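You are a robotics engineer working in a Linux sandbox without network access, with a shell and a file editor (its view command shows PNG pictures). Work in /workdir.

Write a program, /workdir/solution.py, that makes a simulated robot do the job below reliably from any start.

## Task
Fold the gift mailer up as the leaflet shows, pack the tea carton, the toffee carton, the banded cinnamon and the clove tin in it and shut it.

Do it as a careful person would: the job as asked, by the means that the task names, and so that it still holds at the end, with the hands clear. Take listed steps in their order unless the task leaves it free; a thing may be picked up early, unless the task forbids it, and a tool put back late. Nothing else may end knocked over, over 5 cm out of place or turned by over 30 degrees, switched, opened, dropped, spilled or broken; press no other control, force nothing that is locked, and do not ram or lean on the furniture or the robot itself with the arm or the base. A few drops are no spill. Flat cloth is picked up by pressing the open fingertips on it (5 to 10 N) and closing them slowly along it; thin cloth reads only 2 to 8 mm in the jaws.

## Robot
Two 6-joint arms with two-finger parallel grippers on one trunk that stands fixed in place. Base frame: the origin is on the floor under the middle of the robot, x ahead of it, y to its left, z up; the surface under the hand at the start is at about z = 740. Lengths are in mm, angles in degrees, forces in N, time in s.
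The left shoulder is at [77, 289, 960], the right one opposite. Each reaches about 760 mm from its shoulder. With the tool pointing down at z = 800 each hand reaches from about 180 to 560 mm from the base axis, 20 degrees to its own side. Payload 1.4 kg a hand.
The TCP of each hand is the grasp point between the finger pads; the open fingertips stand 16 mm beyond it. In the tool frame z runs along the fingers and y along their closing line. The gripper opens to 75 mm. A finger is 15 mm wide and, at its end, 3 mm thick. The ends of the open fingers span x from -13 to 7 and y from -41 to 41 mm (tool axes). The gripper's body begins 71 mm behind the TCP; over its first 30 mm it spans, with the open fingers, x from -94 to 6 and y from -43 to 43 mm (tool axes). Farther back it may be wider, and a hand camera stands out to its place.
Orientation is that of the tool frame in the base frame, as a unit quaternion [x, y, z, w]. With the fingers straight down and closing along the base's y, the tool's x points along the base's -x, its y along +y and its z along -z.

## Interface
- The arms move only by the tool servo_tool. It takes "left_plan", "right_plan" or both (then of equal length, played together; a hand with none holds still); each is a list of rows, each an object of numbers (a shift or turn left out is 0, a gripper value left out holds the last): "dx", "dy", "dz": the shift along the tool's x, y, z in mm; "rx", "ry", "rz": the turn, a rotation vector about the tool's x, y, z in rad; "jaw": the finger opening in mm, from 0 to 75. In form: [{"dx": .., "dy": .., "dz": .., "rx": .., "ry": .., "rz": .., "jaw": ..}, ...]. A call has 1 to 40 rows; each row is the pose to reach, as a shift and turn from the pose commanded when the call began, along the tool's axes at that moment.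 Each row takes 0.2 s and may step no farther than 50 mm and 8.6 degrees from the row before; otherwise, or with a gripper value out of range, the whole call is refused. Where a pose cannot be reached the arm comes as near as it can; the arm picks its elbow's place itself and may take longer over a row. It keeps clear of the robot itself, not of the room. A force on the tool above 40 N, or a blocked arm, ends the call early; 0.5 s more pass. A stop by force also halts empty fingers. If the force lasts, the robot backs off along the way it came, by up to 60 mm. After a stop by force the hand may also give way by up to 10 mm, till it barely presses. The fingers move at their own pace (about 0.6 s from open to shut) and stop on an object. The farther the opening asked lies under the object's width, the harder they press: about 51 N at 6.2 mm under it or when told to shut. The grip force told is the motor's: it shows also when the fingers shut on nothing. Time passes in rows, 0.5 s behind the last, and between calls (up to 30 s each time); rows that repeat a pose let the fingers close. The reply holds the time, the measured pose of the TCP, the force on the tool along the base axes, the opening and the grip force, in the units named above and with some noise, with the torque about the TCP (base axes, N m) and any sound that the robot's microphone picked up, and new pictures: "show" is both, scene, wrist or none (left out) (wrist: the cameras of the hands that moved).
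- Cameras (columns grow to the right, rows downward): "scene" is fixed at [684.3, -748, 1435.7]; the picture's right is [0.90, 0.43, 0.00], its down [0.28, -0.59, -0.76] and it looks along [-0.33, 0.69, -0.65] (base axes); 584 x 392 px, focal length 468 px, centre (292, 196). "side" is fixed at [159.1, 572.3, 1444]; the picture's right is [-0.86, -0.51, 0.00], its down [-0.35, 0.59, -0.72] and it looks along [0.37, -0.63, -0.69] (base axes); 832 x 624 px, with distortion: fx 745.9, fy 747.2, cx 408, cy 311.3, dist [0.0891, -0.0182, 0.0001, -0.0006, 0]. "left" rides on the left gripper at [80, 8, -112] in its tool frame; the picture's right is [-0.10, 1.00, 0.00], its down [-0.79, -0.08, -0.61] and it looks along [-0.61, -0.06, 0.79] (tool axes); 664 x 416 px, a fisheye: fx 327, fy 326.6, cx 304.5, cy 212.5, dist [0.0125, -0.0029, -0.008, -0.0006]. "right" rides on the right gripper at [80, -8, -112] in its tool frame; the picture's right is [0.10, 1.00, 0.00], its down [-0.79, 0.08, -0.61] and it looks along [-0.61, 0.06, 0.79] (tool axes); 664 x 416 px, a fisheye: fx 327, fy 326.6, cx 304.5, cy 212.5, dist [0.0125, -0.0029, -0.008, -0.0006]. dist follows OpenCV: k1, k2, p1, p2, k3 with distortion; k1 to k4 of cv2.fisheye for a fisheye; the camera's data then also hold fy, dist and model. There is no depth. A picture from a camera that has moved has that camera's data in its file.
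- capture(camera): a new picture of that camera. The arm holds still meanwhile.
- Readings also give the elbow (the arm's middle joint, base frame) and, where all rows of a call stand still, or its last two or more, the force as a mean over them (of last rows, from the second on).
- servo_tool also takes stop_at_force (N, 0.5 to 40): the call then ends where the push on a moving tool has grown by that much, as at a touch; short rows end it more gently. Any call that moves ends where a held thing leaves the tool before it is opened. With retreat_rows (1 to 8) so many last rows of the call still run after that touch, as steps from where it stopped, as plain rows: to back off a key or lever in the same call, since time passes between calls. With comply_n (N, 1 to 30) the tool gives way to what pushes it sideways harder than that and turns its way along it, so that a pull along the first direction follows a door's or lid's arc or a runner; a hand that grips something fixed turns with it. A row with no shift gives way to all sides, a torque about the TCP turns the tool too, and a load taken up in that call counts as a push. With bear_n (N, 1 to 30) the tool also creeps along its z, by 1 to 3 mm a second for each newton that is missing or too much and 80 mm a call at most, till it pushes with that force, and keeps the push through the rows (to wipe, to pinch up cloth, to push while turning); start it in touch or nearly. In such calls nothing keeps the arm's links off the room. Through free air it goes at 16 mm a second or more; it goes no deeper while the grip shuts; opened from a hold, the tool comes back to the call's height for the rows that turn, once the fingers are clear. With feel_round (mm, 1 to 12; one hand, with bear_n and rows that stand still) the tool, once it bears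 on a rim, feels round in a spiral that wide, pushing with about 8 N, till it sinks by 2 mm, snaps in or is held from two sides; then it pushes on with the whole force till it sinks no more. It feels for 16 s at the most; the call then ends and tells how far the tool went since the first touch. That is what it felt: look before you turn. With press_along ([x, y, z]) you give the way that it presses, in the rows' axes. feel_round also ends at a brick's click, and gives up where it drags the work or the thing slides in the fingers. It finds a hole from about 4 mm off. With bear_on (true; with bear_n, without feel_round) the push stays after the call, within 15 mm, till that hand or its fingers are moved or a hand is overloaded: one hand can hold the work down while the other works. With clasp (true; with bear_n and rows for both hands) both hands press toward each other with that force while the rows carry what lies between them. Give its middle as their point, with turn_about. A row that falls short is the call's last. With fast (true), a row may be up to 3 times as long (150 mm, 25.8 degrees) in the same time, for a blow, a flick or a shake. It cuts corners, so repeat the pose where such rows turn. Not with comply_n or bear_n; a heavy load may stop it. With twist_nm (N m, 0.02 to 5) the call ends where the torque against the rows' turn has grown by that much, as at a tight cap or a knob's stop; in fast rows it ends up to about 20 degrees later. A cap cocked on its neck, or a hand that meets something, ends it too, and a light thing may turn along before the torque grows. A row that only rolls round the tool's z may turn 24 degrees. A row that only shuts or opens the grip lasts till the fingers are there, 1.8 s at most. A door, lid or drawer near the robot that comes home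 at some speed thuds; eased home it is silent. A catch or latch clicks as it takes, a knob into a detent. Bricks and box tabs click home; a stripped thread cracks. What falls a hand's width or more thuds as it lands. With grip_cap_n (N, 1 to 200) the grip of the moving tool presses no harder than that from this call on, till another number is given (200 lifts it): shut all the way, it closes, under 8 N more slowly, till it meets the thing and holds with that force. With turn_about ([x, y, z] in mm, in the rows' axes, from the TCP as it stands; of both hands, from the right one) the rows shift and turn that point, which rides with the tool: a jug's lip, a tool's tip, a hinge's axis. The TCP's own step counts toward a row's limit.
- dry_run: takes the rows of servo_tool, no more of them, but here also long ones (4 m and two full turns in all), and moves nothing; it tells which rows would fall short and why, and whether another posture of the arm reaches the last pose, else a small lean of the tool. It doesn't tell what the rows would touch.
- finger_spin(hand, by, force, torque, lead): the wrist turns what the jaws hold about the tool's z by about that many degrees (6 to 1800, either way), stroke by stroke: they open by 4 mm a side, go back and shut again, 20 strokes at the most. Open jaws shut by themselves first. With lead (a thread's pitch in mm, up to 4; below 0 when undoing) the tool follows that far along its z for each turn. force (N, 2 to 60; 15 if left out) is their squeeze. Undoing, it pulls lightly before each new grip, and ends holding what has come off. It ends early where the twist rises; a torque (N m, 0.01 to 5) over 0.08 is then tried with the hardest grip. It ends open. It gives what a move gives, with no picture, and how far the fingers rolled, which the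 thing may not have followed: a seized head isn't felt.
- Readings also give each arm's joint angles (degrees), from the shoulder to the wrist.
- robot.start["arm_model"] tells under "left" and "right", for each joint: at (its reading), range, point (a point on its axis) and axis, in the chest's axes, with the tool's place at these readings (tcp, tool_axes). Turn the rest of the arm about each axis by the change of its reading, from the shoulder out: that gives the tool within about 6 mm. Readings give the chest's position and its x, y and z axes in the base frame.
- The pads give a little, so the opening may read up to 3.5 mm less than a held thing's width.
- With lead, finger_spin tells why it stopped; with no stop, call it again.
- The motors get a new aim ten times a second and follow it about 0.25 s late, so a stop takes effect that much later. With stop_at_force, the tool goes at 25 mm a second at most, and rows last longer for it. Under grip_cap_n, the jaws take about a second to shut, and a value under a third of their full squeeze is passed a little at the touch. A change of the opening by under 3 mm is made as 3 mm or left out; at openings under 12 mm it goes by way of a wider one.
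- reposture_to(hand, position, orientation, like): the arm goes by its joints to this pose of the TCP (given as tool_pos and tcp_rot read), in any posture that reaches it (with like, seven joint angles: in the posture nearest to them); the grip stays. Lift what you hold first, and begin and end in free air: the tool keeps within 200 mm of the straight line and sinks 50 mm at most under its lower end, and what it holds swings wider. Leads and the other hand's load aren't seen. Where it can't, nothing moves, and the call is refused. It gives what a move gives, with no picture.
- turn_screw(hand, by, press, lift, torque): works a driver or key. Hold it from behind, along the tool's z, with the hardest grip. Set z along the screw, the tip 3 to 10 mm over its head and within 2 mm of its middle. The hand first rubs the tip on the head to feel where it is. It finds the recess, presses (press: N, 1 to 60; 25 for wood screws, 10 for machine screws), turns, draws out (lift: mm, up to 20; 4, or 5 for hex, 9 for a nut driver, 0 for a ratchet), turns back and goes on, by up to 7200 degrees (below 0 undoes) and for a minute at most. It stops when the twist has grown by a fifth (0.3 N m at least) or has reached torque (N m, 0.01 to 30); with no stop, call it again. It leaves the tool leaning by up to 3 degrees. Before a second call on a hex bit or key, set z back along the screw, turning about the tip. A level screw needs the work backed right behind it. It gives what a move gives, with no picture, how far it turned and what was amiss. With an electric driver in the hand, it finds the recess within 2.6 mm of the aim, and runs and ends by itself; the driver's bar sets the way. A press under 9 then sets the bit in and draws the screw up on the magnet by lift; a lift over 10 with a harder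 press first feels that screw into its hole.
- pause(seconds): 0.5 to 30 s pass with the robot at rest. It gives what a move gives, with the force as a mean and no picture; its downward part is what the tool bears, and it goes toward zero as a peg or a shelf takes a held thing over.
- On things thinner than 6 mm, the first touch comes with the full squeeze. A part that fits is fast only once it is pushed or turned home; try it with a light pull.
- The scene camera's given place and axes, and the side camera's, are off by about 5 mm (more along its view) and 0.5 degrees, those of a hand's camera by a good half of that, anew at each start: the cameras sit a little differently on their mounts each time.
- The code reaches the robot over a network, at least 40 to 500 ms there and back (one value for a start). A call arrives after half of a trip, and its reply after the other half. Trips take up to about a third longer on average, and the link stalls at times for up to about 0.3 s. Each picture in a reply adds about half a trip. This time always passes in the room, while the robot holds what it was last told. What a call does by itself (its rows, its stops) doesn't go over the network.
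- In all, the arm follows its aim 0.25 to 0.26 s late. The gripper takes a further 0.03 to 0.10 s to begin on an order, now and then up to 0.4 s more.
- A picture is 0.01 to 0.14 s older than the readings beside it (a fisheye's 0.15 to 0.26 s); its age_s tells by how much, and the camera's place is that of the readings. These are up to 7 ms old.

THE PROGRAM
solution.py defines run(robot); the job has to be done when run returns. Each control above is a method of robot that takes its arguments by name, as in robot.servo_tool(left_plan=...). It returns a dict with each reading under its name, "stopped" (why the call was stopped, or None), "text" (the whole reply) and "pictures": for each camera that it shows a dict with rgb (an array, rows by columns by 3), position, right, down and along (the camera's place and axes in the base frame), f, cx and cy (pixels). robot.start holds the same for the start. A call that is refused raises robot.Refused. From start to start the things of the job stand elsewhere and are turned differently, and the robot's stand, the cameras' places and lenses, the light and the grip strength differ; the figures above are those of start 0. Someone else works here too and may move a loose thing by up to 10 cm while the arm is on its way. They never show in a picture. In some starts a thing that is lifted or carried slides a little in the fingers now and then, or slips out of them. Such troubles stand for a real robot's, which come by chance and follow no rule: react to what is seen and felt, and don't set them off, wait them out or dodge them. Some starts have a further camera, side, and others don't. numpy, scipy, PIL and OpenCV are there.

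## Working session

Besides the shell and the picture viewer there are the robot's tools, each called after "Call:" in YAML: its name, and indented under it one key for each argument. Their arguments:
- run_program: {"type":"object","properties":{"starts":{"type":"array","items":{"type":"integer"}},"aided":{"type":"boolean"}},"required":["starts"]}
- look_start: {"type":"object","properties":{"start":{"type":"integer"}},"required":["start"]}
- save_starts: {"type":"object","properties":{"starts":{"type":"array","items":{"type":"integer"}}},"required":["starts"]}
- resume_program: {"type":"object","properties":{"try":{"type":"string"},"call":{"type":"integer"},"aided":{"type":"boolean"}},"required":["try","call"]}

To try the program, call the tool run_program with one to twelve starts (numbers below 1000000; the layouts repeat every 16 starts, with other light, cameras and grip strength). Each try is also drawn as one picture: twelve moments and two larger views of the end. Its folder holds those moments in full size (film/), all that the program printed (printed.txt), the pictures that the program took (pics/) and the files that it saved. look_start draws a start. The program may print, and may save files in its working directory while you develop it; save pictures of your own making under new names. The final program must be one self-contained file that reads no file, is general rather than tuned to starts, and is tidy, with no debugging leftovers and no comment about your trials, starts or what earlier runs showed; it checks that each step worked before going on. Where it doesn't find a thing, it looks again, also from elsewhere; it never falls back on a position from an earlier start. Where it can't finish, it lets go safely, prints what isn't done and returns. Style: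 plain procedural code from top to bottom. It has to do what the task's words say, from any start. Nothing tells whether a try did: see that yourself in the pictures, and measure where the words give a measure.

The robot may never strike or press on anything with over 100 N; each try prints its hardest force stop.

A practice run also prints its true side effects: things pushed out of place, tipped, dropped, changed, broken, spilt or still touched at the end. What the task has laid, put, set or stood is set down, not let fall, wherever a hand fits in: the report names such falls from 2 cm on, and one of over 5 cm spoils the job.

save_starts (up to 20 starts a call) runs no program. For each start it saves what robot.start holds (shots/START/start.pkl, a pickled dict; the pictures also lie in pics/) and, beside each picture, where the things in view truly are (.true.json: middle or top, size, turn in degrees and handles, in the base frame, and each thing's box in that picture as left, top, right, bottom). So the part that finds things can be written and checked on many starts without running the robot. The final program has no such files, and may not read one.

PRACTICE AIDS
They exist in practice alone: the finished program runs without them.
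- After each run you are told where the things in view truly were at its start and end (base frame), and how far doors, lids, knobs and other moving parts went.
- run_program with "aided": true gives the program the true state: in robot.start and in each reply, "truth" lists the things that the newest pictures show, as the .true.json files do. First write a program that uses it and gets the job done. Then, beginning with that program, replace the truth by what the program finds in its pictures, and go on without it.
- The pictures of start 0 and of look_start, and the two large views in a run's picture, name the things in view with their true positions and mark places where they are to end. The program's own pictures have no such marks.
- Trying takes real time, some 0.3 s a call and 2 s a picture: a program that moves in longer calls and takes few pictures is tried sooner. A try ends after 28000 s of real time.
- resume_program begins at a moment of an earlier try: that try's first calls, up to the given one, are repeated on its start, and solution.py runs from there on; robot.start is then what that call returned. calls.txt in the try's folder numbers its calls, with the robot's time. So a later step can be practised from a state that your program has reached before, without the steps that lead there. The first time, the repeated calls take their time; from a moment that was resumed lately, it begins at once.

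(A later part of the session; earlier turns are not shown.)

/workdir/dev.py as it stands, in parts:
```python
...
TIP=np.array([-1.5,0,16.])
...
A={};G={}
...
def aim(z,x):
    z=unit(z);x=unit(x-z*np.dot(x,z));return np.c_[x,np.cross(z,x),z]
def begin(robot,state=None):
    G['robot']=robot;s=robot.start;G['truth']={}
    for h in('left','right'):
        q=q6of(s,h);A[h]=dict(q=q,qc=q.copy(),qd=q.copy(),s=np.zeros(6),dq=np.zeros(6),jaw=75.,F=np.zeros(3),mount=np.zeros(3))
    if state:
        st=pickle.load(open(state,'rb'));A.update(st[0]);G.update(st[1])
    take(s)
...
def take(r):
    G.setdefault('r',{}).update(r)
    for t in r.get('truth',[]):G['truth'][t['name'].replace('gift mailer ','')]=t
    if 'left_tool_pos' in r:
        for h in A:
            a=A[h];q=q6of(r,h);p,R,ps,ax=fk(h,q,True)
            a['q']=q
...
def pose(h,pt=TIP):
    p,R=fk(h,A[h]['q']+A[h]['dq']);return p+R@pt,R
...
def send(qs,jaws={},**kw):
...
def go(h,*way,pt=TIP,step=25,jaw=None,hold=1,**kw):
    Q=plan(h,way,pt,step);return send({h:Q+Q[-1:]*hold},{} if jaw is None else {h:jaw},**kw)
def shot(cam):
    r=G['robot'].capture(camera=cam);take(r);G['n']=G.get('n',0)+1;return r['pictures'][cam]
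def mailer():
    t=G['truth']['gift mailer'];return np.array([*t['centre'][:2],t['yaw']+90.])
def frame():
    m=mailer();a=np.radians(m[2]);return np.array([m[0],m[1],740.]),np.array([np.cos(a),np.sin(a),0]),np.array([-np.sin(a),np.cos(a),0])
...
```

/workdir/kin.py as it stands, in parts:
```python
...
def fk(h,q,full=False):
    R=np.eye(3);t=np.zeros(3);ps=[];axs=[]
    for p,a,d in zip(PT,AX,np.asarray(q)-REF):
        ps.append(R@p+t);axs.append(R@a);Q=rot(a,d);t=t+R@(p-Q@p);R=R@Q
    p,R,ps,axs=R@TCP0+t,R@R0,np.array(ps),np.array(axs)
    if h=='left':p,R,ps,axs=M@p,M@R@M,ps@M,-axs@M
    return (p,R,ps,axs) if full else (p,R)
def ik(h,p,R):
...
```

View /tmp/g.png

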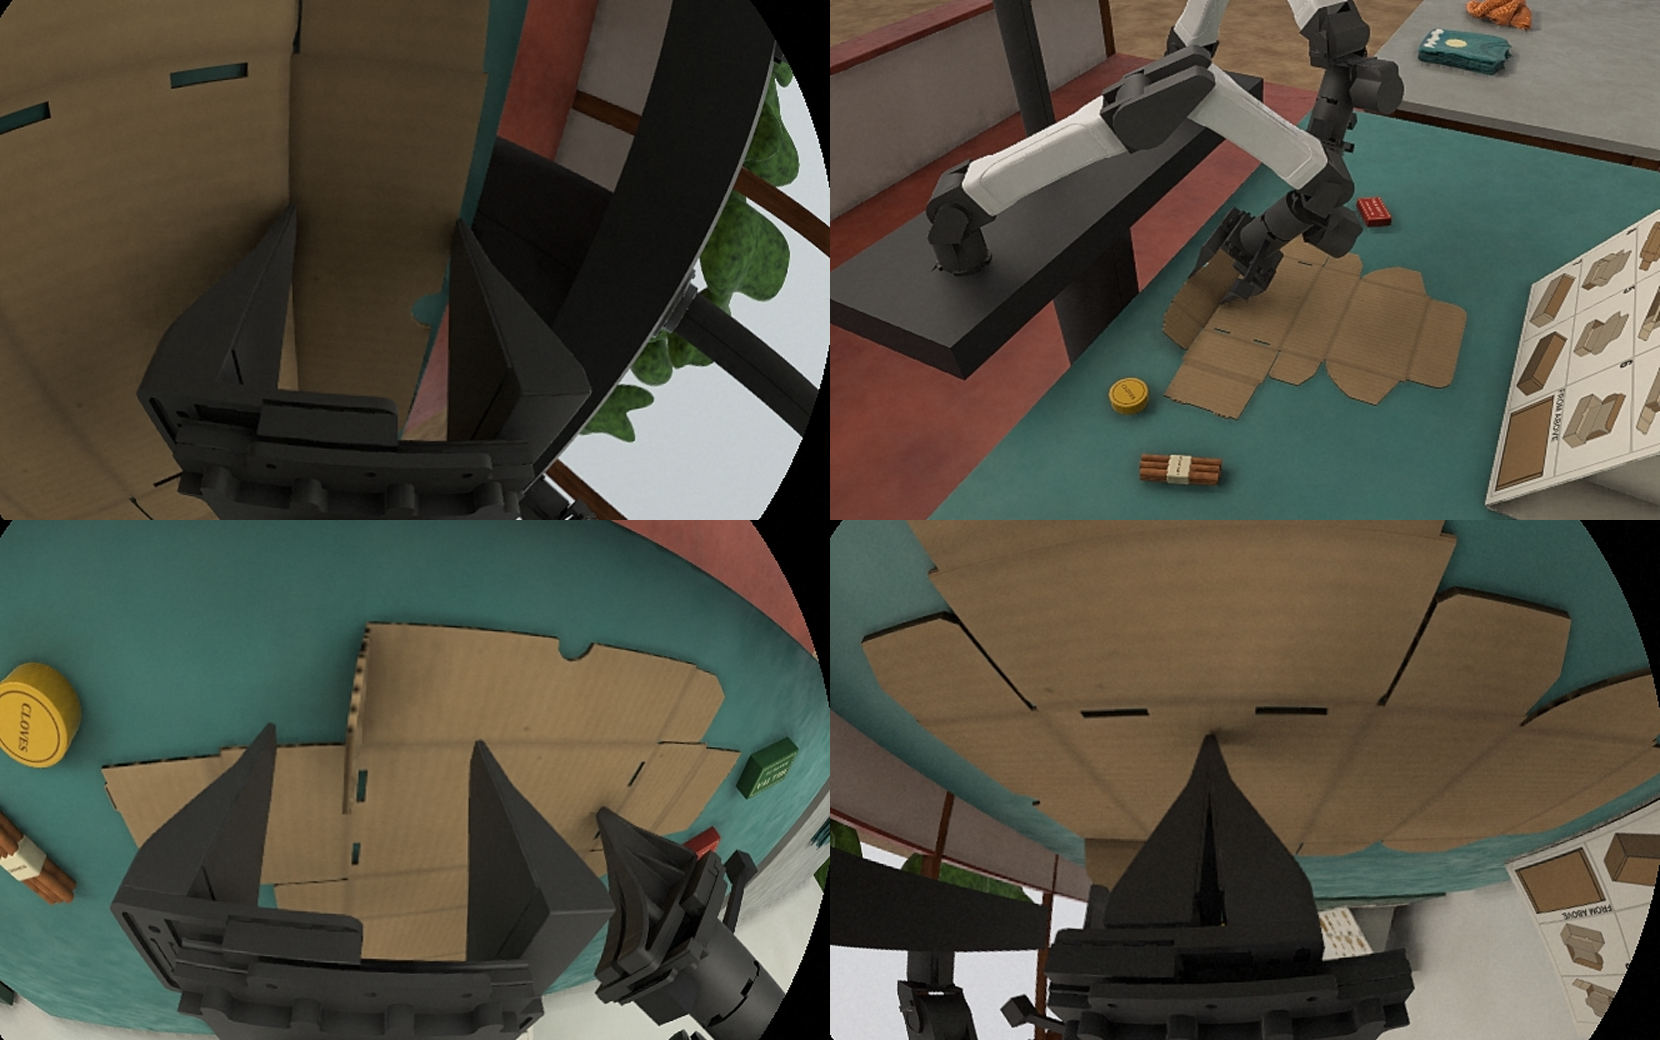

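```bash
cd /workdir && cat runs/015_start0/pics/*right.json | tail -c 700; echo; cat runs/015_start0/calls.txt | tail -4 | cut -c1-250; python3 - <<'E'
import pickle,numpy as np
st=pickle.load(open('/workdir/shots/3/start.pkl','rb'))
print({k:v for k,v in st['pictures']['left'].items() if k!='rgb'}); print(list(st))
import json,glob,sys
sys.path.insert(0,'/workdir')
from lib0 import *
for s in range(16):
    st=pickle.load(open(f'/workdir/shots/{s}/start.pkl','rb'));o=[]
    for c in('scene','side','left','right'):
        f=st['pictures'][c]['rgb'].astype(float);S=f.sum(2)+20;a=(f[...,0]-f[...,1])/S;b=(f[...,1]-f[...,2])/S
        t=(a<-.07)&(b<.06);k=(a>.03)&(a<.11)&(b>.05)&(b<.14)&(S>200)
        o.append('%s T %.2f %.2f %3d C %.2f %.2f %3d'%(c[:2],np.median(a[t]),np.median(b[t]),np.median(S[t]),np.median(a[k]),np.median(b[k]),np.median(S[k])))
    print(s,' | '.join(o))
E
```

```text
{"position": [318.5, -204.3, 861.8], "right": [-0.9852, -0.1666, -0.0404], "down": [-0.1536, 0.7537, 0.639], "along": [-0.076, 0.6357, -0.7681], "f": 327.0, "cx": 304.5, "cy": 212.5, "fy": 326.6, "dist": [0.0125, -0.0029, -0.008, -0.0006], "model": "fisheye", "age_s": 0.231}{"position": [409.7, -195.5, 850.7], "right": [-0.79, -0.164, 0.5908], "down": [0.2436, 0.8003, 0.548], "along": [-0.5626, 0.5769, -0.5923], "f": 327.0, "cx": 304.5, "cy": 212.5, "fy": 326.6, "dist": [0.0125, -0.0029, -0.008, -0.0006], "model": "fisheye", "age_s": 0.251}
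29 55.0 s servo_tool
30 57.2 s servo_tool
31 57.5 s capture
32 57.9 s capture
{'position': array([ 192.5,   50.6, 1063.7]), 'right': array([0.0984, 0.9951, 0.0075]), 'down': array([ 0.7783, -0.0817,  0.6225]), 'along': array([ 0.6201, -0.0555, -0.7826]), 'f': 327.0, 'cx': 304.5, 'cy': 212.5, 'fy': 326.6, 'dist': array([ 0.0125, -0.0029, -0.008 , -0.0006]), 'model': 'fisheye', 'age_s': 0.202}
['stopped', 'text', 'clock', 'left_tool_pos', 'left_tcp_rot', 'left_force', 'left_moment', 'left_grip_width', 'left_grasp_force', 'left_joint angles', 'left_elbow', 'right_tool_pos', 'right_tcp_rot', 'right_force', 'right_moment', 'right_grip_width', 'right_grasp_force', 'right_joint angles', 'right_elbow', 'chest position', 'chest axes', 'pictures', 'arm_model']
0 sc T -0.12 0.03 276 C 0.08 0.09 328 | si T -0.13 0.03 268 C 0.08 0.09 329 | le T -0.13 0.03 279 C 0.08 0.10 342 | ri T -0.14 0.03 324 C 0.07 0.10 393
1 sc T -0.13 0.01 296 C 0.07 0.08 348 | si T -0.13 0.00 268 C 0.06 0.08 316 | le T -0.14 0.01 341 C 0.07 0.08 379 | ri T -0.14 0.01 308 C 0.06 0.08 355
2 sc T -0.13 0.01 355 C 0.08 0.08 424 | si T -0.12 0.01 321 C 0.09 0.08 389 | le T -0.13 0.01 339 C 0.08 0.08 392 | ri T -0.14 0.01 322 C 0.06 0.08 385
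3 sc T -0.14 0.00 295 C 0.06 0.08 352 | si T -0.14 0.00 317 C 0.06 0.08 353 | le T -0.14 0.01 294 C 0.06 0.08 361 | ri T -0.13 0.01 287 C 0.07 0.08 346
4 sc T -0.14 0.02 328 C 0.07 0.08 370 | si T -0.14 0.01 352 C 0.06 0.08 418 | le T -0.14 0.02 363 C 0.07 0.09 426 | ri T -0.14 0.00 387 C 0.05 0.08 456
5 sc T -0.13 0.02 235 C 0.09 0.09 288 | si T -0.13 0.02 325 C 0.07 0.09 382 | le T -0.13 0.02 295 C 0.08 0.09 346 | ri T -0.13 0.02 334 C 0.07 0.08 394
6 sc T -0.14 0.02 290 C 0.06 0.09 335 | si T -0.14 0.03 284 C 0.08 0.09 328 | le T -0.14 0.01 300 C 0.07 0.08 354 | ri T -0.13 0.03 307 C 0.08 0.09 364
7 sc T -0.14 0.02 308 C 0.07 0.09 356 | si T -0.15 0.01 325 C 0.05 0.09 365 | le T -0.14 0.01 335 C 0.06 0.08 386 | ri T -0.14 0.02 292 C 0.07 0.09 351
8 sc T -0.13 0.00 390 C 0.07 0.07 447 | si T -0.14 -0.01 391 C 0.06 0.07 445 | le T -0.14 -0.00 366 C 0.06 0.07 412 | ri T -0.14 -0.00 263 C 0.07 0.07 305
9 sc T -0.14 0.01 306 C 0.06 0.07 347 | si T -0.14 0.01 332 C 0.07 0.08 358 | le T -0.14 0.01 316 C 0.07 0.08 336 | ri T -0.14 0.01 288 C 0.06 0.08 317
10 sc T -0.14 0.02 331 C 0.07 0.09 391 | si T -0.13 0.03 338 C 0.08 0.08 374 | le T -0.14 0.02 328 C 0.07 0.09 362 | ri T -0.13 0.04 334 C 0.08 0.10 392
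11 sc T -0.12 0.03 318 C 0.07 0.10 380 | si T -0.14 0.02 335 C 0.07 0.09 390 | le T -0.13 0.03 365 C 0.08 0.10 430 | ri T -0.13 0.03 359 C 0.07 0.09 443
12 sc T -0.14 0.01 313 C 0.06 0.08 359 | si T -0.14 0.01 278 C 0.07 0.08 329 | le T -0.13 0.02 312 C 0.07 0.09 362 | ri T -0.13 0.01 294 C 0.07 0.08 352
13 sc T -0.13 0.02 301 C 0.07 0.09 356 | si T -0.13 0.03 318 C 0.08 0.09 372 | le T -0.13 0.03 295 C 0.09 0.10 357 | ri T -0.12 0.03 320 C 0.09 0.10 382
14 sc T -0.13 0.01 338 C 0.07 0.08 394 | si T -0.13 -0.00 315 C 0.07 0.07 364 | le T -0.13 0.02 323 C 0.07 0.09 379 | ri T -0.14 0.00 369 C 0.06 0.08 426
15 sc T -0.12 0.01 284 C 0.08 0.07 354 | si T -0.12 0.01 286 C 0.09 0.08 336 | le T -0.13 0.01 294 C 0.08 0.08 344 | ri T -0.14 0.00 322 C 0.06 0.08 369
```

```bash
mkdir -p /workdir/parts && cd /workdir && cat > parts/10_model.py <<'E'
import cv2
import numpy as np
from scipy.ndimage import gaussian_filter, gaussian_filter1d, map_coordinates
from scipy.spatial.transform import Rotation

TABLE = 740.0
CARD = 2.8
X, Y, Z = np.eye(3)
SIDE = {"left": 1, "right": -1}
OTHER = {"left": "right", "right": "left"}


def unit(vector):
    return vector / (np.linalg.norm(vector, axis=-1, keepdims=True) + 1e-12)


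def dot(a, b):
    return np.sum(a * b, axis=-1)


def turn(axis, degrees):
    x, y, z = axis
    cross = np.array([[0, -z, y], [z, 0, -x], [-y, x, 0]])
    angle = np.radians(degrees)
    return np.eye(3) + np.sin(angle) * cross + (1 - np.cos(angle)) * cross @ cross


def wrap(degrees, period=360):
    return (degrees + period / 2) % period - period / 2


# ---------------------------------------------------------------- the arms

JOINT_POINTS = np.array([[60, 0, 960], [80, 0, 960], [80, 0, 1224], [325, 0, 1284],
                         [325, 0, 1210], [325, 0, 1174.0]]) - 300 * Y
JOINT_AXES = np.array([Z, Y, Y, Y, -X, -Z])
JOINT_ZERO = np.array([0, 0, 90, 90, 90, 0.0])
JOINT_LOW = np.array([-148, -88, 2, -88, 2, -118.0])
JOINT_HIGH = np.array([173, 118, 175, 88, 178, 118.0])
TOOL_ZERO = np.array([281, -300, 1043.7])
TOOL_DOWN = np.diag([-1, 1, -1.0])


def forward(hand, joints):
    """TCP, tool axes, and a point on and the direction of each joint's axis."""
    rot, shift, points, axes = np.eye(3), np.zeros(3), [], []
    for point, axis, angle in zip(JOINT_POINTS, JOINT_AXES, joints - JOINT_ZERO):
        points.append(rot @ point + shift)
        axes.append(rot @ axis)
        step = turn(axis, angle)
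        shift = shift + rot @ (point - step @ point)
        rot = rot @ step
    mirror = np.diag([1, -SIDE[hand], 1])
    return (mirror @ (rot @ TOOL_ZERO + shift), mirror @ rot @ TOOL_DOWN @ mirror,
            np.array(points) @ mirror, -SIDE[hand] * np.array(axes) @ mirror)


def inverse(hand, position, rot):
    """Joint angles for a tool pose, and the room left to the nearest limit."""
    mirror = np.diag([1, -SIDE[hand], 1])
    position, rot = mirror @ position, mirror @ rot @ mirror
    wrist = position - 166.3 * rot[:, 2] - 44 * rot[:, 0] - JOINT_POINTS[0]
    swing = np.degrees(np.arctan2(wrist[1], wrist[0]))
    rot = turn(Z, -swing) @ rot
    pitch = np.arctan2(-rot[0, 2], -rot[2, 2])
    lean = -np.degrees(np.arcsin(np.clip(rot[1, 2], -1, 1)))
    rest = (turn(Y, np.degrees(pitch)) @ turn(-X, lean)).T @ rot @ TOOL_DOWN
    out = np.hypot(wrist[0], wrist[1]) - 20 + 74 * np.sin(pitch)
    up = wrist[2] + 74 * np.cos(pitch)
    upper, fore, span = 264, np.hypot(245, 60), np.hypot(out, up)
    bend = np.arccos(np.clip((span**2 - upper**2 - fore**2) / (2 * upper * fore), -1, 1))
    shoulder = np.arctan2(out, up) - np.arctan2(fore * np.sin(bend), upper + fore * np.cos(bend))
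    elbow = bend + np.arctan2(60, 245)
    joints = np.r_[swing, np.degrees([shoulder, elbow, pitch + np.pi - shoulder - elbow]),
                   90 + lean, -np.degrees(np.arctan2(rest[1, 0], rest[0, 0]))]
    return joints, min((joints - JOINT_LOW).min(), (JOINT_HIGH - joints).min(),
                       upper + fore - span)


# -------------------------------------------------------------- the mailer
# Its own axes: x from the front wall to the lid, y to the left, z up.

def mirrored(half):
    return half + [(x, -y) for x, y in half[::-1]]


def lay_out_panels():
    """Each panel's parent, its way out from its crease, that crease's place, and its outline."""
    panels = {
        "base": (None, X, 0, mirrored([(-56.5, 103.2), (56.5, 103.2)])),
        "front": ("base", -X, 56.5, mirrored(
            [(-56.5, 100), (-119.2, 100), (-119.2, 10), (-113, 8), (-109.5, 3)])),
        "back": ("base", X, 56.5, mirrored([(56.5, 100), (119.5, 100)])),
        "lid": ("back", X, 119.5, mirrored([(119.5, 92), (229.5, 92)])),
        "tuck": ("lid", X, 229.5, mirrored(
            [(229.5, 87.8), (264, 87.8), (275, 85), (283.5, 77), (286.3, 66)])),
    }
    ear = np.array([(59, 100), (59, 152), (102, 152), (115.6, 128), (117, 100)])
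    wing = [(120, 92), (124.4, 104.4), (135, 120.3), (152, 135.4), (171, 146), (204, 146),
            (223.6, 92)]
    inner = [(54, 173), (51, 233.7), (41, 233.7), (40, 236), (20, 236), (19, 233.7)]
    for side, sign in SIDE.items():
        for name, parent, crease, outline in [
            ("front ear", "front", 100, ear * (-1, 1)),
            ("back ear", "back", 100, ear),
            ("wing", "lid", 92, wing),
            ("outer", "base", 103.2,
             [(58.2, 103.2), (58.2, 166.3), (-58.2, 166.3), (-58.2, 103.2)]),
            ("top", side + " outer", 166.3, [(54, 166.3), (54, 173), (-54, 173), (-54, 166.3)]),
            ("inner", side + " top", 173, inner + [(-x, y) for x, y in inner[::-1]]),
        ]:
            panels[f"{side} {name}"] = (parent, sign * Y, crease, np.array(outline) * (1, sign))
    return panels


PANELS = lay_out_panels()
NAMES = list(PANELS)
PARENTS = [NAMES.index(panel[0]) if panel[0] else -1 for panel in PANELS.values()]
SLOTS = [np.array([(18, 93), (41.5, 93), (41.5, 98.5), (18, 98.5)]) * (a, b)
         for a in (1, -1) for b in (1, -1)]


def draw_blank():
    """The flat blank as a map of panel numbers, two cells a millimetre."""
    chart = np.full((1200, 1200), -1, np.int16)
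    shapes = [(panel[3], number) for number, panel in enumerate(PANELS.values())]
    for outline, number in shapes + [(slot, -1) for slot in SLOTS]:
        cv2.fillPoly(chart, [np.int32(np.round(np.array(outline) * 2 + 600))], number)
    return chart


BLANK = draw_blank()


def panel_at(flat):
    cell = np.clip(np.round(flat[..., :2] * 2 + 600), 0, 1199).astype(int)
    return BLANK[cell[..., 1], cell[..., 0]]


def sample_edges():
    """Points along all edges: panel, place, outward normal, and whether it is a crease."""
    rows = []
    shapes = [(panel[3], number) for number, panel in enumerate(PANELS.values())]
    for outline, number in shapes + [(slot, 0) for slot in SLOTS]:
        corners = np.c_[np.array(outline, float), np.zeros(len(outline))]
        for a, b in zip(corners, np.roll(corners, -1, axis=0)):
            count = int(np.linalg.norm(b - a) / 4)
            for point in a + np.outer((np.arange(count) + 0.5) / max(count, 1), b - a):
                normal = unit(np.cross(b - a, Z))
                if panel_at(point - 1.5 * normal) != number:
                    normal = -normal
                beyond = panel_at(point + 1.5 * normal)
                if beyond < 0 or PARENTS[beyond] != number:
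                    rows.append((number, point, normal, beyond >= 0 and beyond == PARENTS[number]))
    return [np.array(column) for column in zip(*rows)]


EDGE_PANEL, EDGE_POINT, EDGE_NORMAL, EDGE_CREASE = sample_edges()

# What is estimated: the mailer's place, its creases, and the errors of joints and cameras.
PLACE = slice(0, 3)
CREASE = {name: 2 + number for number, name in enumerate(NAMES) if number}
OFFSET = {"left": slice(19, 25), "right": slice(25, 31)}
PLAY = {"left": slice(31, 37), "right": slice(37, 43)}
MOUNT = {"left": slice(43, 49), "right": slice(49, 55), "scene": slice(55, 61),
         "side": slice(61, 67)}


def panel_frames(values):
    """For each panel the turn and shift that take the flat blank to the room."""
    rots = [turn(Z, values[2])]
    shifts = [np.array([values[0], values[1], TABLE + CARD / 2])]
    for name, parent in zip(NAMES[1:], PARENTS[1:]):
        out, crease = PANELS[name][1:3]
        step = turn((out[1], -out[0], 0), values[CREASE[name]])
        shifts.append(shifts[parent] + rots[parent] @ (out - step @ out) * crease)
        rots.append(rots[parent] @ step)
    return np.array(rots), np.array(shifts)


def card_hits(frames, eye, points):
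    """How far from the eye each ray through the points meets each panel (inf for a miss)."""
    rots, shifts = frames
    eyes = np.einsum("kji,kj->ki", rots, eye - shifts)[:, None]
    rays = np.einsum("kji,nj->kni", rots, unit(points - eye))
    far = -eyes[..., 2] / (rays[..., 2] + 1e-9)
    hit = panel_at(eyes + far[..., None] * rays) == np.arange(len(NAMES))[:, None]
    return np.where(hit & (far > 0), far, np.inf)
E
cat > parts/20_see.py <<'E'


# ------------------------------------------------------------------ seeing

CARD_HUE = np.array([0.07, 0.085])
TABLE_HUE = np.array([-0.135, 0.015])
JOINT_PLAY = np.array([0.3, 0.25, 0.25, 0.3, 0.3, 0.3])
belief = {}
arms = {}


def start_belief():
    spread = np.r_[300, 300, 90, np.full(16, 0.2), np.full(12, 1.5), np.tile(JOINT_PLAY, 2),
                   np.tile([2, 2, 3, 0.3, 0.3, 0.3], 2), np.tile([5, 5, 8, 0.5, 0.5, 0.5], 2)]
    belief.update(values=np.zeros(len(spread)), cover=np.diag(spread**2))


def assume(index, value, spread):
    """Forget what was known of some estimates and start them anew."""
    belief["values"][index] = value
    belief["cover"][index, :] = belief["cover"][:, index] = 0
    doubt(index, spread)


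def doubt(index, spread):
    index = np.arange(len(belief["values"]))[index]
    belief["cover"][index, index] += np.square(spread)


def joint_error(hand, values):
    return values[OFFSET[hand]] + values[PLAY[hand]]


def take_view(name, picture):
    """A picture with its hue, its masks of card and table, and the joints behind it."""
    rgb = gaussian_filter(picture["rgb"].astype(np.float32), (0.7, 0.7, 0))
    light = rgb.sum(axis=2) + 20
    hue = (rgb[..., :2] - rgb[..., 1:]) / light[..., None]
    card = (np.linalg.norm(hue - CARD_HUE, axis=2) < 0.045) & (light > 80)
    table = np.linalg.norm(hue - TABLE_HUE, axis=2) < 0.06
    joints = arms[name]["joints"] if name in SIDE else None
    return dict(picture, name=name, hue=hue, light=light, card=card, table=table, joints=joints)


def true_camera(view, values):
    """A camera's place and axes, with the estimated errors taken out."""
    name = view["name"]
    eye, axes = np.array(view["position"]), np.c_[view["right"], view["down"], view["along"]]
    if name in SIDE:
        read, read_rot = forward(name, view["joints"])[:2]
        true, true_rot = forward(name, view["joints"] + joint_error(name, values))[:2]
        eye, axes = true + true_rot @ read_rot.T @ (eye - read), true_rot @ read_rot.T @ axes
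    error = values[MOUNT[name]]
    return eye + axes @ error[:3], axes @ Rotation.from_rotvec(np.radians(error[3:])).as_matrix()


def project(view, camera, points):
    local = (points - camera[0]) @ camera[1]
    radius = np.hypot(local[..., 0], local[..., 1]) + 1e-9
    angle = np.arctan2(radius, local[..., 2])
    k = view.get("dist", np.zeros(5))
    if view.get("model") == "fisheye":
        bent = np.minimum(angle, 1.3) * np.polyval(np.r_[k[::-1], 1], np.minimum(angle, 1.3)**2)
    else:
        bent = np.tan(np.minimum(angle, 0.9))
        bent = bent * (1 + k[0] * bent**2 + k[1] * bent**4)
    focal = np.array([view["f"], view.get("fy", view["f"])])
    return local[..., :2] * (bent / radius)[..., None] * focal + (view["cx"], view["cy"])


def read(image, pixels, order=1):
    return map_coordinates(image, [pixels[..., 1], pixels[..., 0]], order=order,
                           output=np.float32, cval=0)


def visible_edges(values, eye):
    """The mailer's edge points in sight: panel, place, way across, and what lies behind."""
    frames = rots, shifts = panel_frames(values)
    rot = rots[EDGE_PANEL]
    points = np.einsum("nij,nj->ni", rot, EDGE_POINT) + shifts[EDGE_PANEL]
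    normal, face = np.einsum("nij,nj->ni", rot, EDGE_NORMAL), rot[:, :, 2]
    ray = unit(points - eye)
    across = unit(np.cross(np.cross(face, normal), ray))
    across *= np.sign(dot(across, normal))[:, None]
    hidden = card_hits(frames, eye, points).min(axis=0) < dot(points - eye, ray) - 5
    free = np.isinf(card_hits(frames, eye, points + 4 * across).min(axis=0)) & ~EDGE_CREASE
    skin = np.where(free | (dot(normal, ray) > 0), np.sign(dot(across, face)), 0)
    skin = np.where(EDGE_CREASE, -np.sign(dot(face, ray)), skin)
    points = points + face * (skin * CARD / 2)[:, None]
    return EDGE_PANEL[~hidden], points[~hidden], across[~hidden], free[~hidden]


def match_edges(view, values, reach):
    """Find the edges within reach pixels of where they are expected; the misses are in mm."""
    camera = true_camera(view, values)
    panel, points, across, free = visible_edges(values, camera[0])
    pixels = project(view, camera, points)
    way = project(view, camera, points + across) - pixels
    scale = np.linalg.norm(way, axis=1) + 1e-9
    steps = np.arange(-reach - 5, reach + 5.1, 0.5)
    lines = pixels[:, None] + steps[:, None] * unit(way)[:, None]
    card, table = read(view["card"], lines, 0), read(view["table"], lines, 0)
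    inside = np.maximum(card[:, :-20], card[:, 4:-16])
    red = read(view["hue"][..., 0], lines)
    rim = (red[:, 7:-13] - red[:, 13:-7]) * inside * np.maximum(table[:, 20:], table[:, 16:-4])
    shade = np.log(read(view["light"], lines) + 1)
    line = gaussian_filter1d(np.abs(shade[:, 8:-12] - shade[:, 12:-8]), 3, axis=1)
    line *= inside * np.maximum(card[:, 20:], card[:, 16:-4]) * (reach <= 6)
    strength = np.where(free[:, None], rim / 0.07, line / 0.04)
    best = strength.argmax(axis=1)
    near = np.abs(np.arange(strength.shape[1]) - best[:, None]) <= 4
    weight = near * np.maximum(strength - 0.6 * strength.max(axis=1, keepdims=True), 0)
    miss = weight @ steps[10:-10] / (weight.sum(axis=1) + 1e-9) / scale
    found = (strength.max(axis=1) > 1) & (best > 0) & (best < strength.shape[1] - 1)
    noise = np.where(free, 0.4, 1.2) + 1 / scale
    return panel[found], points[found], across[found], miss[found], noise[found], scale[found]


def sensitivity(view, values, points, across, panel=None):
    """How far the points seem to shift across their edges for a unit of each estimate."""
    def lever(point, axis):
        return np.radians(dot(across, np.cross(axis, points - point)))

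    name = view["name"]
    table = np.zeros((len(points), len(values)))
    eye, axes = true_camera(view, values)
    table[:, MOUNT[name]] = -np.c_[across @ axes, np.transpose([lever(eye, a) for a in axes.T])]
    if panel is None:
        return table
    if name in SIDE:
        joints = forward(name, view["joints"] + joint_error(name, values))[2:]
        table[:, OFFSET[name]] = table[:, PLAY[name]] = -np.transpose(
            [lever(*joint) for joint in zip(*joints)])
    rots, shifts = panel_frames(values)
    table[:, PLACE] = np.c_[across[:, :2], lever(shifts[0], Z)]
    chain = panel.copy()
    while chain.max(initial=0) > 0:
        for number in np.unique(chain[chain > 0]):
            out, crease = PANELS[NAMES[number]][1:3]
            swing = lever(rots[number] @ out * crease + shifts[number],
                          rots[number] @ np.cross(out, Z))
            table[chain == number, CREASE[NAMES[number]]] = swing[chain == number]
        chain = np.where(chain > 0, np.take(PARENTS, chain), 0)
    return table


def fit_views(views, reaches=(20, 12, 6, 4, 3, 3)):
    """Improve the belief by the edges in these views."""
    prior, values = np.linalg.inv(belief["cover"]), belief["values"].copy()
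    for reach in reaches:
        found = [match_edges(view, values, reach) for view in views]
        table = np.vstack([sensitivity(view, values, points, across, panel)
                           for view, (panel, points, across, *_) in zip(views, found)])
        miss, noise, scale = (np.concatenate(column) for column in list(zip(*found))[3:])
        step = np.zeros(len(values))
        for width in (reach / 2, reach / 4, reach / 5):
            weight = 1 / (1 + ((miss - table @ step) * scale / width)**2) / (2 * noise)**2
            known = prior + table.T @ (table * weight[:, None])
            step = np.linalg.solve(known, table.T @ (weight * miss)
                                   + prior @ (belief["values"] - values))
        values += step
    belief.update(values=values, cover=np.linalg.inv(known))
    return len(miss), np.median(np.abs(miss - table @ step) * scale)
E
cat > solution.py <<'E'
import sys; sys.path.insert(0,'/workdir')
from dev import *
def body():
    P=[(x,s*y,z) for s in(1,-1) for x,y,z in[(5,40,16),(-8,40,16),(-55,50,-40),(6,62,-60),(-94,62,-60),(-94,43,-101),(105,25,-100),(105,25,-135)]]
    return np.array(P,float)
def run(robot):
    begin(robot);o,u,v=frame();rng=np.random.default_rng(int(o[0]));B=body();data=[]
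    for h,s in(('right',-1),('left',1)):
        go('left' if h=='right' else 'right',(np.array([250,-s*420,900.]),aim(-Z,np.array([-1.,0,0]))),step=45)
        def ok(q,low=18):
            p,R=fk(h,q);P=p+B@R.T
            return P[:,2].min()>740+low and P[:,0].max()<640 and P[:,0].min()>190
        n=0
        while n<28:
            z=np.array([rng.uniform(-.6,.9),rng.uniform(-.9,.9)*1-s*.2,-1]);a=rng.uniform(-2.2,2.2)
            R=aim(z,np.array([-np.cos(a),np.sin(a),0]));p=o+u*rng.uniform(-120,120)+v*s*rng.uniform(-60,180)+Z*rng.uniform(50,130)
            q,mg=ik(h,p,R)
            if mg<4:continue
            q0=A[h]['qc'];N=int(np.abs(q-q0).max()/4)+2;Q=[q0+(q-q0)*t for t in np.arange(1,N+1)/N]
            if not all(ok(k) for k in Q):continue
            c=p+R@[80,0,-112];d=R@[-.61,0,.79]
            if d[2]>-.6:continue
            hit=c+d*(740-c[2])/d[2]
            if np.linalg.norm(hit-o-40*u)>130:continue
            sg=np.sign(q-q0);A[h]['qd']=q
            send({h:Q+Q[-1:]});cam=shot(h);n+=1
            data.append(dict(h=h,q=A[h]['q'],qc=q,sg=sg,cam=cam,m=mailer()))
            if n%4==0:
                q2=q-sg*2.5
                if ok(q2,8):
                    send({h:[q2]*2});cam=shot(h);A[h]['qd']=q2
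                    data.append(dict(h=h,q=A[h]['q'],qc=q2,sg=-sg,cam=cam,m=mailer()))
        p,R=pose(h);go(h,(p+100*Z,R),step=45) if ik(h,p+100*Z-R@TIP,R)[1]>2 else None
        q0=A[h]['qc'];q=ik(h,np.array([250,s*420,950.]),aim(-Z,np.array([-1.,0,0])))[0];N=int(np.abs(q-q0).max()/4)+2
        send({h:[q0+(q-q0)*t for t in np.arange(1,N+1)/N]});A[h]['qd']=q
    pickle.dump(data,open('data.pkl','wb'))
E
```

```text
(no output)
```

Call:
run_program:
  starts: [4,8,20]
  aided: true

```text
start 4: the program crashed; ended at 38 s after 20 calls; force stops 0; side effects: none; picture: runs/016_start4/film.png
truly, at the start (base frame, mm): gift mailer middle [456.0, -7.0, 741.0], turned -88.0 degrees; tea carton middle [565.0, 373.0, 750.0], turned 68.0 degrees; gift mailer inside top [460.0, -7.0, 743.0], turned -88.0 degrees; toffee carton middle [311.0, 275.0, 749.0], turned 109.0 degrees; banded cinnamon middle [339.0, -291.0, 749.0], turned 128.0 degrees; clove tin middle [448.0, -308.0, 749.0], turned 89.0 degrees; gift mailer left front ear middle [364.0, 114.0, 741.0], turned to -0.0 degrees (shut 90.0, open 0.0); gift mailer left inner wall middle [447.0, 197.0, 741.0], turned to 0.0 degrees (shut 90.0, open 0.0); gift mailer left wall top middle [449.0, 163.0, 741.0], turned to 0.0 degrees (shut 90.0, open 0.0); gift mailer right front ear middle [375.0, -135.0, 741.0], turned to -0.0 degrees (shut 90.0, open 0.0); gift mailer left outer wall middle [450.0, 128.0, 741.0], turned to -0.0 degrees (shut 90.0, open 0.0); gift mailer front wall middle [368.0, -11.0, 741.0], turned to 0.0 degrees (shut 90.0, open 0.0); gift mailer right outer wall middle [462.0, -142.0, 741.0], turned to -0.0 degrees (shut 90.0, open 0.0); gift mailer right wall top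 middle [463.0, -176.0, 741.0], turned to 0.0 degrees (shut 90.0, open 0.0); gift mailer right inner wall middle [465.0, -211.0, 741.0], turned to 0.0 degrees (shut 90.0, open 0.0); gift mailer left back ear middle [537.0, 122.0, 741.0], turned to 0.0 degrees (shut 90.0, open 0.0)
truly, at the end (base frame, mm): gift mailer middle [456.0, -7.0, 741.0], turned -88.0 degrees; tea carton middle [565.0, 373.0, 750.0], turned 68.0 degrees; gift mailer inside top [460.0, -7.0, 743.0], turned -88.0 degrees; toffee carton middle [311.0, 275.0, 749.0], turned 109.0 degrees; banded cinnamon middle [339.0, -291.0, 749.0], turned 128.0 degrees; clove tin middle [448.0, -308.0, 749.0], turned 89.0 degrees; gift mailer right outer wall middle [462.0, -142.0, 741.0], turned to -0.0 degrees (shut 90.0, open 0.0); gift mailer right front ear middle [375.0, -135.0, 741.0], turned to -0.0 degrees (shut 90.0, open 0.0); gift mailer right wall top middle [463.0, -176.0, 741.0], turned to 0.0 degrees (shut 90.0, open 0.0); gift mailer front wall middle [368.0, -11.0, 741.0], turned to 0.0 degrees (shut 90.0, open 0.0); gift mailer right inner wall middle [465.0, -211.0, 741.0], turned to 0.0 degrees (shut 90.0, open 0.0); gift mailer right back ear middle [548.0, -128.0, 741.0], turned to 0.0 degrees (shut 90.0, open 0.0); gift mailer back wall middle [544.0, -3.0, 741.0], turned to -0.0 degrees (shut 90.0, open 0.0); gift mailer right lid wing middle [636.0, -114.0, 741.0], turned to 0.0 degrees (shut 90.0, open 0.0); gift mailer left front ear middle [364.0, 114.0, 741.0], turned to -0.0 degrees (shut 90.0, open 0.0); gift mailer left outer wall middle [450.0, 128.0, 741.0], turned to -0.0 degrees (shut 90.0, open 0.0)
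truly, parts that move: gift mailer left front ear turns from 90 (shut) to 0 (open) degrees: -0 at the start, -0 to -0 on the way, -0 at the end; gift mailer left inner wall turns from 90 (shut) to 0 (open) degrees: 0 at the start, 0 to 0 on the way, 0 at the end; gift mailer left wall top turns from 90 (shut) to 0 (open) degrees: 0 at the start, 0 to 0 on the way, 0 at the end; gift mailer right front ear turns from 90 (shut) to 0 (open) degrees: -0 at the start, -0 to -0 on the way, -0 at the end; gift mailer left outer wall turns from 90 (shut) to 0 (open) degrees: -0 at the start, -0 to -0 on the way, -0 at the end; gift mailer front wall turns from 90 (shut) to 0 (open) degrees: 0 at the start, 0 to 0 on the way, 0 at the end; gift mailer right outer wall turns from 90 (shut) to 0 (open) degrees: -0 at the start, -0 to -0 on the way, -0 at the end; gift mailer right wall top turns from 90 (shut) to 0 (open) degrees: 0 at the start, 0 to 0 on the way, 0 at the end
Traceback (most recent call last):
  File "solution.py", line 31, in run
    send({h:[q2]*2});cam=shot(h);A[h]['qd']=q2
    ~~~~^^^^^^^^^^^^
  File "/workdir/dev.py", line 49, in send
    r=G['robot'].servo_tool(**plans,**kw);take(r);G['n']=G.get('n',0)+1
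Refused: row 1 steps farther than a row can; nothing moved

start 8: the simulator could not run this start; take another

start 20: the program crashed; ended at 41 s after 20 calls; force stops 0; side effects: none; picture: runs/016_start20/film.png
truly, at the start (base frame, mm): gift mailer middle [456.0, -7.0, 741.0], turned -88.0 degrees; tea carton middle [565.0, 373.0, 750.0], turned 68.0 degrees; gift mailer inside top [460.0, -7.0, 743.0], turned -88.0 degrees; toffee carton middle [311.0, 275.0, 749.0], turned 109.0 degrees; banded cinnamon middle [339.0, -291.0, 749.0], turned 128.0 degrees; clove tin middle [448.0, -308.0, 749.0], turned 89.0 degrees; gift mailer right front ear middle [375.0, -135.0, 741.0], turned to -0.0 degrees (shut 90.0, open 0.0); gift mailer front wall middle [368.0, -11.0, 741.0], turned to 0.0 degrees (shut 90.0, open 0.0); gift mailer right outer wall middle [462.0, -142.0, 741.0], turned to -0.0 degrees (shut 90.0, open 0.0); gift mailer left front ear middle [364.0, 114.0, 741.0], turned to -0.0 degrees (shut 90.0, open 0.0); gift mailer right wall top middle [463.0, -176.0, 741.0], turned to 0.0 degrees (shut 90.0, open 0.0); gift mailer right inner wall middle [465.0, -211.0, 741.0], turned to 0.0 degrees (shut 90.0, open 0.0); gift mailer left outer wall middle [450.0, 128.0, 741.0], turned to -0.0 degrees (shut 90.0, open 0.0); gift mailer left wall top middle [449.0, 163.0, 741.0], turned to 0.0 degrees (shut 90.0, open 0.0); gift mailer left inner wall middle [447.0, 197.0, 741.0], turned to 0.0 degrees (shut 90.0, open 0.0); gift mailer right back ear middle [548.0, -128.0, 741.0], turned to 0.0 degrees (shut 90.0, open 0.0)
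truly, at the end (base frame, mm): gift mailer middle [456.0, -7.0, 741.0], turned -88.0 degrees; tea carton middle [565.0, 373.0, 750.0], turned 68.0 degrees; gift mailer inside top [460.0, -7.0, 743.0], turned -88.0 degrees; toffee carton middle [311.0, 275.0, 749.0], turned 109.0 degrees; banded cinnamon middle [339.0, -291.0, 749.0], turned 128.0 degrees; clove tin middle [448.0, -308.0, 749.0], turned 89.0 degrees; gift mailer right front ear middle [375.0, -135.0, 741.0], turned to -0.0 degrees (shut 90.0, open 0.0); gift mailer right outer wall middle [462.0, -142.0, 741.0], turned to -0.0 degrees (shut 90.0, open 0.0); gift mailer right wall top middle [463.0, -176.0, 741.0], turned to 0.0 degrees (shut 90.0, open 0.0); gift mailer front wall middle [368.0, -11.0, 741.0], turned to 0.0 degrees (shut 90.0, open 0.0); gift mailer right inner wall middle [465.0, -211.0, 741.0], turned to 0.0 degrees (shut 90.0, open 0.0); gift mailer right back ear middle [548.0, -128.0, 741.0], turned to 0.0 degrees (shut 90.0, open 0.0); gift mailer back wall middle [544.0, -3.0, 741.0], turned to -0.0 degrees (shut 90.0, open 0.0); gift mailer right lid wing middle [636.0, -114.0, 741.0], turned to 0.0 degrees (shut 90.0, open 0.0); gift mailer left front ear middle [364.0, 114.0, 741.0], turned to -0.0 degrees (shut 90.0, open 0.0); gift mailer left outer wall middle [450.0, 128.0, 741.0], turned to -0.0 degrees (shut 90.0, open 0.0)
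truly, parts that move: gift mailer right front ear turns from 90 (shut) to 0 (open) degrees: -0 at the start, -0 to -0 on the way, -0 at the end; gift mailer front wall turns from 90 (shut) to 0 (open) degrees: 0 at the start, 0 to 0 on the way, 0 at the end; gift mailer right outer wall turns from 90 (shut) to 0 (open) degrees: -0 at the start, -0 to -0 on the way, -0 at the end; gift mailer left front ear turns from 90 (shut) to 0 (open) degrees: -0 at the start, -0 to -0 on the way, -0 at the end; gift mailer right wall top turns from 90 (shut) to 0 (open) degrees: 0 at the start, 0 to 0 on the way, 0 at the end; gift mailer right inner wall turns from 90 (shut) to 0 (open) degrees: 0 at the start, 0 to 0 on the way, 0 at the end; gift mailer left outer wall turns from 90 (shut) to 0 (open) degrees: -0 at the start, -0 to -0 on the way, -0 at the end; gift mailer left wall top turns from 90 (shut) to 0 (open) degrees: 0 at the start, 0 to 0 on the way, 0 at the end
Traceback (most recent call last):
  File "solution.py", line 31, in run
    send({h:[q2]*2});cam=shot(h);A[h]['qd']=q2
    ~~~~^^^^^^^^^^^^
  File "/workdir/dev.py", line 49, in send
    r=G['robot'].servo_tool(**plans,**kw);take(r);G['n']=G.get('n',0)+1
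Refused: row 1 steps farther than a row can; nothing moved
```

```bash
cd /workdir; ls runs; cat runs/01[6-9]*/log.txt | cut -c1-250 | head
```

```text
002_start0
003_start0
004_start0
005_start0
006_start0
007_start0
008_start0
009_start0
010_start0
011_start0
012_start0
013_start0
014_start0
015_start0
016_start20
016_start4
016_start8
```

```bash
cd /workdir && ps aux | grep -c robot_link; ps aux --sort=-%cpu | head -3 | cut -c1-150; ls runs/016_start8
python3 - <<'E'
s=open('/workdir/solution.py').read()
s=s.replace("def run(robot):\n","def run(robot):\n    import signal;signal.alarm(420)\n")
s=s.replace("        n=0\n        while n<28:\n","        n=0\n        go(h,(np.array([340,s*150,880.]),aim(-Z,np.array([-1.,0,0]))),step=45)\n        for _ in range(6000):\n            if n>=24:break\n")
s=s.replace("send({h:[q2]*2})","send({h:[(q+q2)/2,q2,q2]})")
s=s.replace("p,R=pose(h);go(h,(p+100*Z,R),step=45) if ik(h,p+100*Z-R@TIP,R)[1]>2 else None","pickle.dump(data,open('data.pkl','wb'))")
s=s.replace("N=int(np.abs(q-q0).max()/4)+2","N=int(np.abs(q-q0).sum()/7)+2")
open('/workdir/solution.py','w').write(s)
E
```

```text
1
USER       PID %CPU %MEM    VSZ   RSS TTY      STAT START   TIME COMMAND
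root         1  0.2  0.3  64752 12832 ?        S<Ll Dec27   1:12 /process_api --firecracker-init --addr 0.0.0.0:2024 --max-ws-buffer-size 32768 --bloc
log.txt
pics
printed.txt
solution.py
```

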